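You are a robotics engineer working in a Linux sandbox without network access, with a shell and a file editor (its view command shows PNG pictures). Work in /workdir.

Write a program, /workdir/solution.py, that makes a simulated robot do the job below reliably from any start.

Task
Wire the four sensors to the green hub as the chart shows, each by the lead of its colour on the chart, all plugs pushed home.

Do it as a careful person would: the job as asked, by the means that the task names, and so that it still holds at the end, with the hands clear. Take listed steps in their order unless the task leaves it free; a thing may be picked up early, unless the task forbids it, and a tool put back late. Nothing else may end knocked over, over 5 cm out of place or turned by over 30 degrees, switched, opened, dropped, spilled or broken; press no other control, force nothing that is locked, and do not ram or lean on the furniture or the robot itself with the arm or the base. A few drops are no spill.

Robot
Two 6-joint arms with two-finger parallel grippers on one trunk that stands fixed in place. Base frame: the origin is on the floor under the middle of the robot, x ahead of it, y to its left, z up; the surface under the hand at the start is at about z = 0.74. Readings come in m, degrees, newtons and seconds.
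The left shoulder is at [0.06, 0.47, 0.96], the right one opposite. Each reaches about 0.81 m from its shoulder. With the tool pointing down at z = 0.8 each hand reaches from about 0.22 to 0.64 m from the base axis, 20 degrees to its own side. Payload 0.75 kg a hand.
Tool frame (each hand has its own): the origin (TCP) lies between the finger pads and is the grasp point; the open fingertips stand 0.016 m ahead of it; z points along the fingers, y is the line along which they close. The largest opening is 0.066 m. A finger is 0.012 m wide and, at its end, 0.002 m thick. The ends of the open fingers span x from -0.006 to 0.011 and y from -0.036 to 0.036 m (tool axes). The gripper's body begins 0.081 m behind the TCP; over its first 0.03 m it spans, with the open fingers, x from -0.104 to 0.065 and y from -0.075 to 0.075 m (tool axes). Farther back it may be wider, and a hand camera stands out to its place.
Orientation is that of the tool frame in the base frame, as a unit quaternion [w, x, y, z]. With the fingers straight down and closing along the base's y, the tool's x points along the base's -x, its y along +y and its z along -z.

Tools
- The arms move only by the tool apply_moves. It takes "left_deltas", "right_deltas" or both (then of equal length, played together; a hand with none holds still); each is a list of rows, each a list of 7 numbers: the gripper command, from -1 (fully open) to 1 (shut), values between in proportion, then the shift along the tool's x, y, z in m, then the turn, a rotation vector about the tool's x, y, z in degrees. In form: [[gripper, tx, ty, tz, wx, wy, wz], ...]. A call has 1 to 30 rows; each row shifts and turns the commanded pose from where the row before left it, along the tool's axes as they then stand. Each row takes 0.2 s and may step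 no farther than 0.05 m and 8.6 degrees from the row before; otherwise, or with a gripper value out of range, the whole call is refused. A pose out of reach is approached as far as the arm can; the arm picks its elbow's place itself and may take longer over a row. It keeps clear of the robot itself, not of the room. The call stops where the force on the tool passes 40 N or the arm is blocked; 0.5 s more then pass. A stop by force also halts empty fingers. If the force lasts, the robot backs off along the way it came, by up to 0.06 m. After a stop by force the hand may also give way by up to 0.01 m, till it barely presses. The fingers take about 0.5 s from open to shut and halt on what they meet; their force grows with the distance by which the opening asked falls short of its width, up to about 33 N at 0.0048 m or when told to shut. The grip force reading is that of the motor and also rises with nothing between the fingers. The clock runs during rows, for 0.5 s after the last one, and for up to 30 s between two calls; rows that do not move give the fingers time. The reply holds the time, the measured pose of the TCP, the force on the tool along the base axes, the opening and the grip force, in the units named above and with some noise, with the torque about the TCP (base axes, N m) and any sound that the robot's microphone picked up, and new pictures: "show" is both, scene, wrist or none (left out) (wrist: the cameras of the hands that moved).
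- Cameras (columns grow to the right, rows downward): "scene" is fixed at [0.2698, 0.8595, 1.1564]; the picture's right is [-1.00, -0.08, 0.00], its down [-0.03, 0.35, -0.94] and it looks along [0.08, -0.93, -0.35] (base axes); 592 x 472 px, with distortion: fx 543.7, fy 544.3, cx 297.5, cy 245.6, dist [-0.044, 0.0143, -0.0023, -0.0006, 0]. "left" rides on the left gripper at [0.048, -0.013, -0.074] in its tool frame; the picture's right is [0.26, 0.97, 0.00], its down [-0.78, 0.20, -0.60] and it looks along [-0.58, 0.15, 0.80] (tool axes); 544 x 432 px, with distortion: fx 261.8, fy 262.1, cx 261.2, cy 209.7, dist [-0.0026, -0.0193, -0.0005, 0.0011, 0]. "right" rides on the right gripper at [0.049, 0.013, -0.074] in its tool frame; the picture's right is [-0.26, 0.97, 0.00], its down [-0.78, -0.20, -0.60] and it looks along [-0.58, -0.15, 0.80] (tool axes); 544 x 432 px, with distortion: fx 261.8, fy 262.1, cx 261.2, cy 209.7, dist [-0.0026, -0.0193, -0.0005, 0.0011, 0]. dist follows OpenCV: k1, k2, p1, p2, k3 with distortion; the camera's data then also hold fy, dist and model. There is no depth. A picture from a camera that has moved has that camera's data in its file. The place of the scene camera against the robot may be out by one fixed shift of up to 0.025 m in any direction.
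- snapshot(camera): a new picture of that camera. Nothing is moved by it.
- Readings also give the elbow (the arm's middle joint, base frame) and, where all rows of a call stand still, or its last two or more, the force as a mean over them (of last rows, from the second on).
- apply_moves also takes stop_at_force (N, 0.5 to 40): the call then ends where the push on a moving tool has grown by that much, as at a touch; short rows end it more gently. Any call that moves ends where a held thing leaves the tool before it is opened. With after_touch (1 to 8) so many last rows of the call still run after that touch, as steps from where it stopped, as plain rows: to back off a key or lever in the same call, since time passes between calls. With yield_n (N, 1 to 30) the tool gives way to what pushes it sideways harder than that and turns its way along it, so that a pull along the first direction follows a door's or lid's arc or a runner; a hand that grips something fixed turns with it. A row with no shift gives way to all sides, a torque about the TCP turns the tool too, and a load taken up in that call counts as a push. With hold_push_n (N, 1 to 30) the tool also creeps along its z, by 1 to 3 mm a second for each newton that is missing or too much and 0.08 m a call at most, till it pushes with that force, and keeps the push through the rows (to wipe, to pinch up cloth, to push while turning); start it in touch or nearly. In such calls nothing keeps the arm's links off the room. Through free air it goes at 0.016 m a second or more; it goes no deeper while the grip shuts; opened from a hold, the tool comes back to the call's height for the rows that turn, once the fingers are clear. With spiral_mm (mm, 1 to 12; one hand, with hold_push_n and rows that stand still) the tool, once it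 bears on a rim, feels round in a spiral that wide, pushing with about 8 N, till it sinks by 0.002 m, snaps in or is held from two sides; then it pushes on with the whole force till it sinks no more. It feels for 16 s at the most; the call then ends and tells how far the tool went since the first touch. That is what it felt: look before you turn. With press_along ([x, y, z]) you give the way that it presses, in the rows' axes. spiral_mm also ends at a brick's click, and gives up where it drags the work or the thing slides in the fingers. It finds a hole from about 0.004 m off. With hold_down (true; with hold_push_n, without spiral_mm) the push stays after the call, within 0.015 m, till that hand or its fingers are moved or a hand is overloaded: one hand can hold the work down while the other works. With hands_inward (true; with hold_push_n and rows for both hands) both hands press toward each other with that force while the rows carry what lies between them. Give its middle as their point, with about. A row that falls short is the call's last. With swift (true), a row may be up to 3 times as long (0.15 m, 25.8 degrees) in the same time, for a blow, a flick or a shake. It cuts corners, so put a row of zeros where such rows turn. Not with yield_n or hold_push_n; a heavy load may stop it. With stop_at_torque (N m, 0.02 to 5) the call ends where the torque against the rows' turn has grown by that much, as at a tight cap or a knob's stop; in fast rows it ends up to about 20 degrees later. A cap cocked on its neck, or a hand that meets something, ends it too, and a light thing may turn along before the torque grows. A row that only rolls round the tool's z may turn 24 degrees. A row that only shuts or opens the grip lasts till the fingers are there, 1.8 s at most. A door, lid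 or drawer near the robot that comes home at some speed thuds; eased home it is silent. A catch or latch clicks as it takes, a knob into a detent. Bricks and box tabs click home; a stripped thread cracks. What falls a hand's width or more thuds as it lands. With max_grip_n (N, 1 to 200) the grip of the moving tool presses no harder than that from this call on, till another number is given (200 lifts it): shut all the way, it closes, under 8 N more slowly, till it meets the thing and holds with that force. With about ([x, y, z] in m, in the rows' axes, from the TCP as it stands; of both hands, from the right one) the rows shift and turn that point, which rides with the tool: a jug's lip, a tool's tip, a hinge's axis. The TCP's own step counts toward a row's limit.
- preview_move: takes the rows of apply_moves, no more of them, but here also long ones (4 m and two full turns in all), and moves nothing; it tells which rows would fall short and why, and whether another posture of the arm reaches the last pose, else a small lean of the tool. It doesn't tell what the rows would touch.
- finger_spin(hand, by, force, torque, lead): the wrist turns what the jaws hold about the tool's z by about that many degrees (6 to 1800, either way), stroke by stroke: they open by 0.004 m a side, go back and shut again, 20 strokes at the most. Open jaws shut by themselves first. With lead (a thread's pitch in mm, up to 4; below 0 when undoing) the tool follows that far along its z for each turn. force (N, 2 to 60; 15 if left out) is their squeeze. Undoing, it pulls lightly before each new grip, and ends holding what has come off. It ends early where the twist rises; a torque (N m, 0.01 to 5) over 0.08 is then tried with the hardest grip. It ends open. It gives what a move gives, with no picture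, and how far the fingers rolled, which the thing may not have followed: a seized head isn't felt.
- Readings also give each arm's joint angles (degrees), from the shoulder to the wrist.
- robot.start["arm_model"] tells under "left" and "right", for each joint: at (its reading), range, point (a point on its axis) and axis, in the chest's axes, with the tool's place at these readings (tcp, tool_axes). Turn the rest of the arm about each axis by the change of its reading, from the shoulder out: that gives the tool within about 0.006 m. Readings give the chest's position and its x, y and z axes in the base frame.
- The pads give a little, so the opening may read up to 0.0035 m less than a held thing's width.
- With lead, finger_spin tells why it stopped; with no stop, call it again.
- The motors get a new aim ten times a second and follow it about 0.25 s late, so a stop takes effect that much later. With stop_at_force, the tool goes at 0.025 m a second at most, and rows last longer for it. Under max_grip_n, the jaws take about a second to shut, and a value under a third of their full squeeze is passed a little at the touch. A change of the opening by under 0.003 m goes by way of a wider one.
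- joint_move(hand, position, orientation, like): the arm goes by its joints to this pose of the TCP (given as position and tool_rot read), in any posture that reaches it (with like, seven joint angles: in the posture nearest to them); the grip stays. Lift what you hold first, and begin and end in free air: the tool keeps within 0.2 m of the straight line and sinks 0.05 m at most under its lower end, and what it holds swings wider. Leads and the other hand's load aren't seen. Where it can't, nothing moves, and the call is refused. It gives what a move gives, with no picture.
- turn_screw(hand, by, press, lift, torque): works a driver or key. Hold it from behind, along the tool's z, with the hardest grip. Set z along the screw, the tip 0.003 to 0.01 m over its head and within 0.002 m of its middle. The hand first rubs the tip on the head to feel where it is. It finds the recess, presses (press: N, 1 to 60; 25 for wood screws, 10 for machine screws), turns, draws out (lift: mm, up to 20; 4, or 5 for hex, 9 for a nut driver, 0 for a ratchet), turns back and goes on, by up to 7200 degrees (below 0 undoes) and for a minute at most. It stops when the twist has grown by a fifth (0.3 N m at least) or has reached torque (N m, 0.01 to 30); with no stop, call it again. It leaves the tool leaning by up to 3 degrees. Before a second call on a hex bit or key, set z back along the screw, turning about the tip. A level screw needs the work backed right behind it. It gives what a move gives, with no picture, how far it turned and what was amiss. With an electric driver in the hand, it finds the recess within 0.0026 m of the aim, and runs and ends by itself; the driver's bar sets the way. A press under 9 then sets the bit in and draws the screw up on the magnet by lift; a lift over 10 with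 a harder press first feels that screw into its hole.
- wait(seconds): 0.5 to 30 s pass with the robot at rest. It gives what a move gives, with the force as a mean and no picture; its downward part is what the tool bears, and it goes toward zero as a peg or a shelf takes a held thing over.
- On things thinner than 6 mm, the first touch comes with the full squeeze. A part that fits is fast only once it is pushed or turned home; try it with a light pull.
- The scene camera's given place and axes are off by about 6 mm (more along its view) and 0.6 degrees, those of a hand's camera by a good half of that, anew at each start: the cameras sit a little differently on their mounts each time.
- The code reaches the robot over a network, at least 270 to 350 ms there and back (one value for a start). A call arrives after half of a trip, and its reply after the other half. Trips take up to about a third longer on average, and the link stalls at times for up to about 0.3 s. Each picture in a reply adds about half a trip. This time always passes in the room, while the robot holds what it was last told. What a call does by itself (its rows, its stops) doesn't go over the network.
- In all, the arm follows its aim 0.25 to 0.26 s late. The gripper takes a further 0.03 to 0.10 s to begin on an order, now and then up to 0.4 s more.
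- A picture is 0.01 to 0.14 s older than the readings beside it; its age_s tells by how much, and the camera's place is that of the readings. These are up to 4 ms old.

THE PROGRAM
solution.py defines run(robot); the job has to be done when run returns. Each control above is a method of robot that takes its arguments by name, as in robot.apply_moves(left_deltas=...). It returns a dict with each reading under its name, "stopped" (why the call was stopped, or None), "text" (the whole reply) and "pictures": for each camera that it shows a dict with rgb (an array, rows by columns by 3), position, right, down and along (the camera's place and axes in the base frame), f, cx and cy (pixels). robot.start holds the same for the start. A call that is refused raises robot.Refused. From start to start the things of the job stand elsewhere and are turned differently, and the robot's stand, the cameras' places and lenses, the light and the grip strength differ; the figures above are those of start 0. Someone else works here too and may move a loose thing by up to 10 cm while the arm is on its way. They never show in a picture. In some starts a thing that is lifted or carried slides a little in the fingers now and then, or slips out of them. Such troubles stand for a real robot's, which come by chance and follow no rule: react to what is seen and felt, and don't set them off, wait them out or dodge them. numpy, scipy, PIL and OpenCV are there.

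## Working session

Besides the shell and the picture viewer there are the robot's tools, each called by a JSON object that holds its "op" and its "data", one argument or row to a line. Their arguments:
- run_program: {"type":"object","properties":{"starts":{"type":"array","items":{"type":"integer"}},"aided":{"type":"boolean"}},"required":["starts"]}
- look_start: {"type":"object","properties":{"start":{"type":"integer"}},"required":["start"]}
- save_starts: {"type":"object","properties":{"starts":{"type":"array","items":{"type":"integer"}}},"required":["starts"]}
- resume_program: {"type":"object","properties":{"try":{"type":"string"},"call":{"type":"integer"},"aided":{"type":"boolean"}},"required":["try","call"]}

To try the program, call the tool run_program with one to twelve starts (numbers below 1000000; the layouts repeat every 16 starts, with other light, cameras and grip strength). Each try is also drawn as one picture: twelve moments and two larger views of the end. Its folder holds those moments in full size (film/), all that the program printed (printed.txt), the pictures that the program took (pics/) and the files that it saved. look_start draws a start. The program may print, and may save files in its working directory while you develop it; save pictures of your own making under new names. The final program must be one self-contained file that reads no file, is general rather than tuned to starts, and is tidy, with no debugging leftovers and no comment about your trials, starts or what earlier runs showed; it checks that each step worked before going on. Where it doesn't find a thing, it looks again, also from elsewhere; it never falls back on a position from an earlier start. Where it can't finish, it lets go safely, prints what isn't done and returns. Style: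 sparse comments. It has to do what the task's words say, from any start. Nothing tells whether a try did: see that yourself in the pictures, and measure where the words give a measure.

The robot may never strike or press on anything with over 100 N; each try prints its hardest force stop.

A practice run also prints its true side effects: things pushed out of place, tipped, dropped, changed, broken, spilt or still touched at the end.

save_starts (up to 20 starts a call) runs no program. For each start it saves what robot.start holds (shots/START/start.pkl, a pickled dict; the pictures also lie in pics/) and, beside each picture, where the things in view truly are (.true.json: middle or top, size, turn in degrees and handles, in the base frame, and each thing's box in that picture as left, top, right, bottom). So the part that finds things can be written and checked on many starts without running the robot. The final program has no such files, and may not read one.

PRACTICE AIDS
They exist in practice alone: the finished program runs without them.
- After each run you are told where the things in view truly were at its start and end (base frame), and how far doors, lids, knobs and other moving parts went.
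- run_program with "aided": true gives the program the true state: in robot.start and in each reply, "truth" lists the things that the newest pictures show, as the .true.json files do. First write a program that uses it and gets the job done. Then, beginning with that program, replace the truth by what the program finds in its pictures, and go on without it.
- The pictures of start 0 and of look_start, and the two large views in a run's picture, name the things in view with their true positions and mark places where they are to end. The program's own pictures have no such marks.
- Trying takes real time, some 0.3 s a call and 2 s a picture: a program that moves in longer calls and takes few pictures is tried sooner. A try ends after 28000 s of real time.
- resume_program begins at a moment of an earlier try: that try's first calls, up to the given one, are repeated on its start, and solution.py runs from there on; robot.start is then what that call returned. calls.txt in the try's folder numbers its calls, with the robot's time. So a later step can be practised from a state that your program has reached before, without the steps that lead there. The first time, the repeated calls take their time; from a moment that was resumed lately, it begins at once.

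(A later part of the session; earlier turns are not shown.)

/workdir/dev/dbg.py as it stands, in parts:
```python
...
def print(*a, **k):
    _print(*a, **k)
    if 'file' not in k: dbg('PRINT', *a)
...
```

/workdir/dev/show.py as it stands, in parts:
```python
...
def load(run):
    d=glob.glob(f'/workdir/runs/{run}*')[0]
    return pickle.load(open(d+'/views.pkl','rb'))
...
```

```bash
cd /workdir; for d in runs/010*; do echo $d; grep -E "PLAN|PRINT|!!|END|survey|reseat|INSPECT|Error" $d/dbg.txt | cut -c1-150 | sed "s/[',]//g"; done
```

```text
runs/010_start11
[  0    2s]  survey
[  6   26s]  survey
[ 14   63s] PLAN (right black [-111.9  -51.8    7.4] h114 el-0 pitch 18 roll 0 along 0 open 0.028 y -0.255 direct)
[ 36  113s]    !! snap None
[ 40  120s]    INSPECT -0.255 -1.2
[ 40  124s] PLAN (right black [-68.4 -31.7   7.7] h114 el0 pitch 10 roll 0 along 0 open 0.028 y -0.021 direct)
[ 41  129s] PRINT the black plug is no longer where it was seen
[ 42  135s] PLAN (right black [-85.2 -61.1   7.4] h106 el-0 pitch 18 roll 0 along 0 open 0.028 y -0.021 direct)
[ 63  176s]    !! snap None
[ 67  183s]    INSPECT -0.021 -1.4
[ 67  187s] PLAN (right teal [-118.5 -136.7    7.4] h80 el-0 pitch 18 roll 0 along 0 open 0.028 y -0.063 direct)
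[ 73  204s] PRINT the teal plug cannot reach its socket as it is held
[ 78  221s] PLAN (right teal [ -72.2 -144.2    7.1] h77 el-0 pitch 10 roll 0 along 0 open 0.028 y -0.063 direct)
[ 99  269s]    !! snap None
[103  275s]    INSPECT -0.063 -1.3
[103  278s] PLAN (left pink [-224.    74.2    7.5] h-116 el-0 pitch 18 roll 0 along 0 open 0.028 y 0.255 direct)
[126  329s]    !! snap None
[130  334s]    INSPECT 0.255 -1.2
[130  336s] PLAN (left yellow [-83.4 128.5   7.1] h-85 el-0 pitch 26 roll 0 along 0 open 0.028 y 0.063 direct)
[151  382s]    !! snap None
[158  396s]    INSPECT 0.063 -1.1
[158  397s] PLAN (right pink [-178.7   68.4    7.1] h-109 el-0 pitch 18 roll 0 along 0 open 0.028 y 0.021 direct)
[159  401s] PRINT the pink plug is no longer where it was seen
[160  404s] PLAN (right pink [-146.3   52.4    7.4] h-89 el-0 pitch 18 roll 0 along 0 open 0.028 y 0.021 direct)
[181  446s]    !! snap None
[185  452s]    INSPECT 0.021 -1.2
[185  453s] PLAN (right yellow [-33.3  93.5   7.2] h-45 el0 pitch 10 roll -18 along -0.004 open 0.028 y -0.155 direct)
[206  497s]    !! snap None
[210  502s]    INSPECT -0.155 -0.0
[210  503s] PLAN None
[210  503s]  survey
[215  517s] PLAN None
[215  517s]  survey
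[223  538s] PLAN None
[223  538s]  survey
[231  559s] PLAN None
[231  559s]  survey
[239  579s] PLAN None
[243  586s] END
runs/010_start15
[  0    2s]  survey
[  6   29s]  survey
[ 14   67s] PLAN (right black [-179.2  -95.5    7.5] h73 el-0 pitch 18 roll 0 along 0 open 0.028 y -0.255 direct)
[ 35  112s]    !! snap None
[ 39  118s]    INSPECT -0.255 -1.4
[ 39  123s] PLAN (left pink [-189.    63.2    7.1] h-106 el-0 pitch 18 roll 10 along -0.004 open 0.02 y 0.255 direct)
[ 62  183s]    !! snap None
[ 66  190s]    INSPECT 0.255 -0.3
[ 66  193s] PLAN (right teal [-67.8 -32.8   7.1] h121 el0 pitch 18 roll 10 along 0.008 open 0.028 y -0.063 direct)
[ 89  250s]    !! snap None
[ 93  255s]    INSPECT -0.063 -1.3
[ 93  257s] PLAN (left teal [-81.9 -24.5   7. ] h47 el-0 pitch 10 roll 18 along 0 open 0.028 y 0.155 direct)
[116  308s]    !! snap None
[120  314s]    INSPECT 0.155 0.5
[120  316s] PLAN (left yellow [-69.8  91.2   7.3] h-45 el0 pitch 26 roll -10 along 0 open 0.028 y 0.063 direct)
[140  362s]    !! snap None
[144  368s]    INSPECT 0.063 -0.7
[144  369s] PLAN (right yellow [-161.8   18.     7.2] h-65 el0 pitch 10 roll -10 along 0 open 0.028 y -0.155 direct)
[166  453s] PRINT the yellow plug has slid too far in the fingers
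[171  476s] PLAN (right yellow [ -96.3 -162.6    7.2] h-29 el-0 pitch 18 roll 0 along 0 open 0.028 y -0.155 direct)
[173  486s]    !! pop None
[192  557s]    !! snap None
[196  572s]    INSPECT -0.155 0.1
[196  573s] PLAN (right black [-215.6   -8.3    7.1] h86 el0 pitch 26 roll 0 along 0 open 0.028 y -0.021 direct)
[197  579s] PRINT the black plug is no longer where it was seen
[198  581s] PLAN None
[198  581s]  survey
[203  597s] PLAN (left pink [-214.8  -75.8    7.3] h-99 el0 pitch 26 roll 0 along 0 open 0.028 y 0.021 direct)
[227  664s]    !! snap None
[231  671s]    INSPECT 0.021 -0.3
[231  672s] PLAN (right black [-172.6  -73.4    7.2] h75 el0 pitch 26 roll 0 along 0.004 open 0.028 y -0.021 direct)
[257  735s]    !! snap None
[261  742s]    INSPECT -0.021 -0.3
[262  745s]    INSPECT -0.255 -0.7
[263  747s]    INSPECT -0.155 0.6
[264  750s]    INSPECT -0.063 None
[265  752s]    INSPECT -0.063 None
[266  753s]    INSPECT -0.063 None
[266  753s] PRINT the teal plug is not in its socket
[267  756s] PLAN (left teal [-69.3  21.6   7. ] h69 el-1 pitch 10 roll 26 along 0 open 0.02 y -0.063 relay)
[274  789s] PRINT the fingers did not close on the teal plug alone
[277  805s] PLAN None
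[277  805s]  survey
[282  818s] PLAN (right teal [-57.1  16.4   7.3] h56 el-0 pitch 26 roll 18 along 0 open 0.028 y -0.063 relay)
[286  828s] PRINT the teal plug cannot be gripped where it lies now
[287  830s] PLAN None
[287  830s]  survey
[292  845s] PLAN None
[292  845s]  survey
[300  869s] PLAN None
[304  879s] END
runs/010_start3
[  0    1s]  survey
[  6   27s]  survey
[ 14   64s] PLAN (right black [-204.7   17.7    7.5] h109 el-0 pitch 18 roll 0 along 0 open 0.028 y -0.255 direct)
[ 15   68s] PRINT the right hand was stopped: None
[ 16   74s] PLAN (right black [-204.7   22.8    7.2] h108 el-0 pitch 18 roll 0 along 0 open 0.028 y -0.255 direct)
[ 17   77s] PRINT the right hand was stopped: None
[ 18   83s] PLAN (right black [-204.3   22.8    7.4] h108 el-0 pitch 18 roll 0 along 0 open 0.028 y -0.255 direct)
[ 20   88s] PRINT the right hand was stopped: None
[ 21   95s] PLAN (right black [-158.7   37.7    7.5] h108 el-0 pitch 18 roll 0 along 0 open 0.028 y -0.255 direct)
[ 42  136s]    !! snap None
[ 46  141s]    INSPECT -0.255 -0.3
[ 46  145s] PLAN (left pink [-104.6  205.7    7.3] h-91 el-0 pitch 18 roll 0 along 0 open 0.028 y 0.255 direct)
[ 68  189s]    !! snap None
[ 72  195s]    INSPECT 0.255 -1.0
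[ 72  198s] PLAN (right teal [-81.1 -54.2   7.2] h89 el-0 pitch 26 roll 0 along 0 open 0.028 y 0.155 direct)
[ 94  252s]    !! snap None
[101  268s]    INSPECT 0.155 -0.6
[101  271s] PLAN (left yellow [-93.3  92.    7.3] h-121 el-0 pitch 18 roll 0 along 0 open 0.028 y 0.063 direct)
[134  353s]    !! None stopped in row 1 (left hand): the force on the tool passed its limit at 40 N (the readings are from after the stop); the comman
[135  355s]    !! None stopped in row 3 (left hand): the force on the tool passed its limit at 40 N (the readings are from after the stop); the comman
[135  355s] PRINT the left hand was stopped: stopped in row 3 (left hand): the force on the tool passed its limit at 40 N (the readings are from after
[141  381s] PLAN (right yellow [-86.7  34.9   7.2] h-32 el-0 pitch 18 roll 0 along 0 open 0.028 y -0.155 direct)
[163  436s]    !! snap None
[167  444s]    INSPECT -0.155 0.4
[167  445s] PLAN (left yellow [-46.2  67.9   7.2] h-40 el-0 pitch 26 roll 0 along 0 open 0.028 y 0.063 direct)
[189  490s]    !! snap None
[193  495s]    INSPECT 0.063 -1.5
[193  496s] PLAN (right teal [-37.1 -39.1   7.2] h-34 el-0 pitch 26 roll 0 along 0 open 0.028 y -0.063 direct)
[217  549s]    !! snap None
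[221  555s]    INSPECT -0.063 -1.4
[221  555s] PLAN (right pink [-124.2   99.     7.2] h-46 el0 pitch 10 roll 0 along 0 open 0.028 y 0.021 direct)
[222  558s] PRINT the pink plug is no longer where it was seen
[223  561s] PLAN (right pink [-128.5   42.3    7.3] h-55 el-0 pitch 18 roll 0 along 0 open 0.028 y 0.021 direct)
[245  624s]    !! snap None
[249  635s]    INSPECT 0.021 -0.7
[249  636s] PLAN (right black [-213.6   -4.4    7.3] h97 el0 pitch 18 roll 0 along 0 open 0.028 y -0.021 direct)
[251  641s] PRINT the right hand was stopped: None
[252  643s] PLAN (right black [-216.1   -5.4    7.4] h97 el-0 pitch 18 roll 0 along 0 open 0.028 y -0.021 direct)
[253  644s] PRINT the right hand was stopped: None
[254  645s]    !! None stopped in row 3 (right hand): the arm was blocked (arm near the robots body); the commanded pose is now the measured one
[254  645s] END
```

```bash
cd /workdir; python3 - <<'EOF'
import cv2,glob,numpy as np
ims=[cv2.imread(f'runs/010_start{s}/film.png')[600:] for s in (3,11,15)]
cv2.imwrite('out/a.png',np.vstack(ims))
EOF
python3 - <<'EOF'
import pickle
V,C=pickle.load(open('/workdir/runs/010_start3/views.pkl','rb'))
for i in (14,16,250,252):
    t=C[i][2]['text']; print(i,[l for l in t.split('\n') if 'reach' in l or 'body' in l or 'near' in l], C[i][2]['right_position'], C[i][2]['right_joint angles'])
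EOF
sed -n '/121.. el-0/,$p' runs/010_start3/dbg.txt | head -0; awk '$1=="[101",$1=="[136"' runs/010_start3/dbg.txt | grep -v "plugs\|view" | cut -c13-140
```

```text
14 ["right hand out of reach, approached as far as the arm can: row 9 (row 9: the arm would meet the robot's body; short by 0.022 m and 2.0 degrees)"] [0.2207, -0.0844, 0.8215] [63.5, 21.0, 0.0, 111.2, 12.9, 39.4, -55.0]
16 ["right hand out of reach, approached as far as the arm can: row 4 (row 4: the arm would meet the robot's body; short by 0.005 m and 1.0 degrees)"] [0.2144, -0.0487, 0.8176] [65.5, 25.4, 0.0, 105.0, 15.4, 39.9, -56.7]
250 ["right hand out of reach, approached as far as the arm can: row 1 (row 1: the arm would meet the robot's body; short by 0.011 m and 2.0 degrees)"] [0.2083, -0.0578, 0.8233] [67.1, 21.2, 0.0, 111.6, 13.0, 32.2, -40.2]
252 ["right hand out of reach, approached as far as the arm can: row 1 (row 1: the arm would meet the robot's body; short by 0.01 m and 1.0 degrees)"] [0.2052, -0.0581, 0.8355] [67.1, 19.5, 0.0, 111.6, 13.5, 34.0, -41.9]
   go [-75. 155.  90.] [ 0. 18. -0.] err [ 0.2  3.1 -4.1] [-0.6  0.5  0.2] F [-7.  13.2  1.4] w 49.8
   INSPECT 0.155 -0.6
PLAN ('left', 'yellow', '[-93.3  92.    7.3] h-121 el-0', 'pitch', 18, 'roll', 0, 'along', 0, 'open', 0.028, 'y', 0.063, 'direct
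 pick
   go [-93.7  91.4  83.9] [-121.3   18.    -0. ] err [-0.7 -1.6 -0. ] [-0.  -0.2  0.4] F [-10.3  12.2   1.7] w 39.7
   go [-93.7  92.   43.9] [-121.8   18.    -0. ] err [ 0.1 -0.   0.6] [-0.2  0.2  0.1] F [ 1.7 -3.3  4.8] w 27.6
   go [-94.1  91.9  30.9] [-121.9   18.    -0. ] err [-0.8  1.  -1. ] [0.4 0.1 0.2] F [-1.1  0.4  4.3] w 27.6
   go [-94.1  91.9  18.9] [-121.9   18.    -0. ] err [-1.  -0.   0.3] [ 0.3 -0.2 -0. ] F [-1.2  1.8  4.7] w 27.6
   go [-94.1  91.9  68.9] [-121.9   18.    -0. ] err [ 1.3  1.1 -0.8] [ 0.1  0.3 -0.5] F [-1.6  1.6 -8.8] w 13.9
      held [ 4.9  0.3 11.2] pitch 17.1 tip [-109.3   63.8   13.6] h-121.5 el0.6
 insert
   go [-76.9  62.7  54.8] [ 0.1 17.1 -0. ] err [-0.6  1.7 -1.4] [-0.5 -0.1  0. ] F [-2.   5.1  4.2] w 13.9
      held [ 4.9  0.4 11.4] pitch 16.9 tip [-44.8  64.3  -1.1] h-0.4 el0.3
   go [-65.9  62.6  55. ] [ 0.5 16.9 -0. ] err [-1.  -2.   1.6] [ 0.5 -0.1  0.3] F [-9.2 17.8  1.3] w 13.9
   go [-56.9  62.6  55. ] [ 0.5 16.9 -0. ] err [-1.  -1.   0.2] [0.1 0.3 0.1] F [-10.7  18.1   2.1] w 13.9
      held [ 4.9  0.4 11.5] pitch 16.7 tip [-24.3  61.4   0.3] h-0.2 el-0.1
 push
   press 0.0 tip [-21.1   0.2   0.4] F [-10.7  18.3   2.5]
   press 0.0 tip [-18.8  -0.5   0.1] F [-9.9 17.4  2.4]
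   press 0.0 tip [-15.   -0.7  -0.2] F [-10.6  19.2   1.8]
      held [ 5.2  0.4 11. ] pitch 16.0 tip [-15.1  62.1   0.6] h0.2 el0.4
   press 0.0 tip [-11.6  -0.1  -0.9] F [-11.6  18.3   2. ]
   press 0.0 tip [-9.6  0.4 -0.5] F [-11.   18.1   1.8]
   press 0.0 tip [-6.6 -0.1  0.1] F [-12.7  17.8   2.4]
   press 0.0 tip [-4.4  0.1 -0.1] F [-11.6  18.6   2. ]
      held [ 4.3  0.3 11. ] pitch 23.4 tip [-3.3 63.4 -4.1] h0.7 el-7.0
   press 0.0 tip [-3.1  0.6 -2.1] F [-10.5  16.7   0.2]
   go [-78.7  62.7  54.5] [-0.  23.4  0.1] err [ 3.1  0.3 -0.5] [-0.  -0.2 -0.4] F [  9.  -18.4  -5.5] w 13.9
      held [ 5.1  0.3 10.7] pitch 19.0 tip [-42.3  63.9   1.9] h0.5 el4.5
   go [-65.9  62.7  54.5] [-0.  19.   0.1] err [-1.4 -1.5  0.6] [0.1 0.3 0.2] F [-9.7 17.6  2.3] w 13.9
   go [-56.9  62.7  54.5] [-0.  19.   0.1] err [ 0.9  0.6 -0.6] [-0.1 -0.2  0.2] F [-9.9 18.   2.5] w 13.9
      held [ 4.7  0.6 12.5] pitch 10.7 tip [-21.9  62.9   3.4] h-1.0 el8.4
 push
   press 0.0 tip [-22.7  -1.2  -0.1] F [-11.2  19.6   2.3]
   press 0.0 tip [-19.1  -1.2  -0.4] F [-12.1  18.8   1.5]
   press 0.0 tip [-15.3   0.4   0.3] F [-12.3  19.1   1.3]
      held [ 4.7  0.6 12.5] pitch 11.8 tip [-14.8  62.4  -0.4] h-0.6 el-1.6
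   press 0.0 tip [-12.4  -0.6   0.6] F [-13.   19.1   2.1]
   press 0.0 tip [-8.9  0.5  1.1] F [-12.   19.4   2. ]
   press 0.0 tip [-7.4  0.2 -0.2] F [-13.1  19.1   2.3]
   press 0.0 tip [-4.6  0.  -0.8] F [-12.6  19.2   1.9]
      held [ 4.5  0.6 12.6] pitch 11.7 tip [-3.9 63.2 -0.8] h-0.1 el-1.3
   press 0.0 tip [-1.8 -0.2  0.2] F [-13.5  18.3   1.3]
   press 1.0 tip [2.4 0.4 1.2] F [-15.5  20.6   2.4]
   press 4.5 tip [5.  0.4 1. ] F [-17.   16.6   3.2]
   press 8.0 tip [7.  0.  0.8] F [-26.9  23.8   4.7]
   press 9.0 tip [ 7.5 -0.   0.6] F [-30.7  25.4   6.1]
   !! None stopped in row 1 (left hand): the force on the tool passed its limit at 40 N (the readings are from after the stop); 
   press 10.0 tip [ 7.7 -0.2  0.6] F [-2.5  3.2  0. ]
   !! None stopped in row 3 (left hand): the force on the tool passed its limit at 40 N (the readings are from after the stop); 
PRINT the left hand was stopped: stopped in row 3 (left hand): the force on the tool passed its limit at 40 N (the readings are 
 recover
   go [-61.8  61.4  63.4] [-0.  11.4  0.6] err [ 2.4  1.2 -3.4] [-0.1  0.1  0. ] F [ 13.  -20.6  -5.8] w 13.9
```

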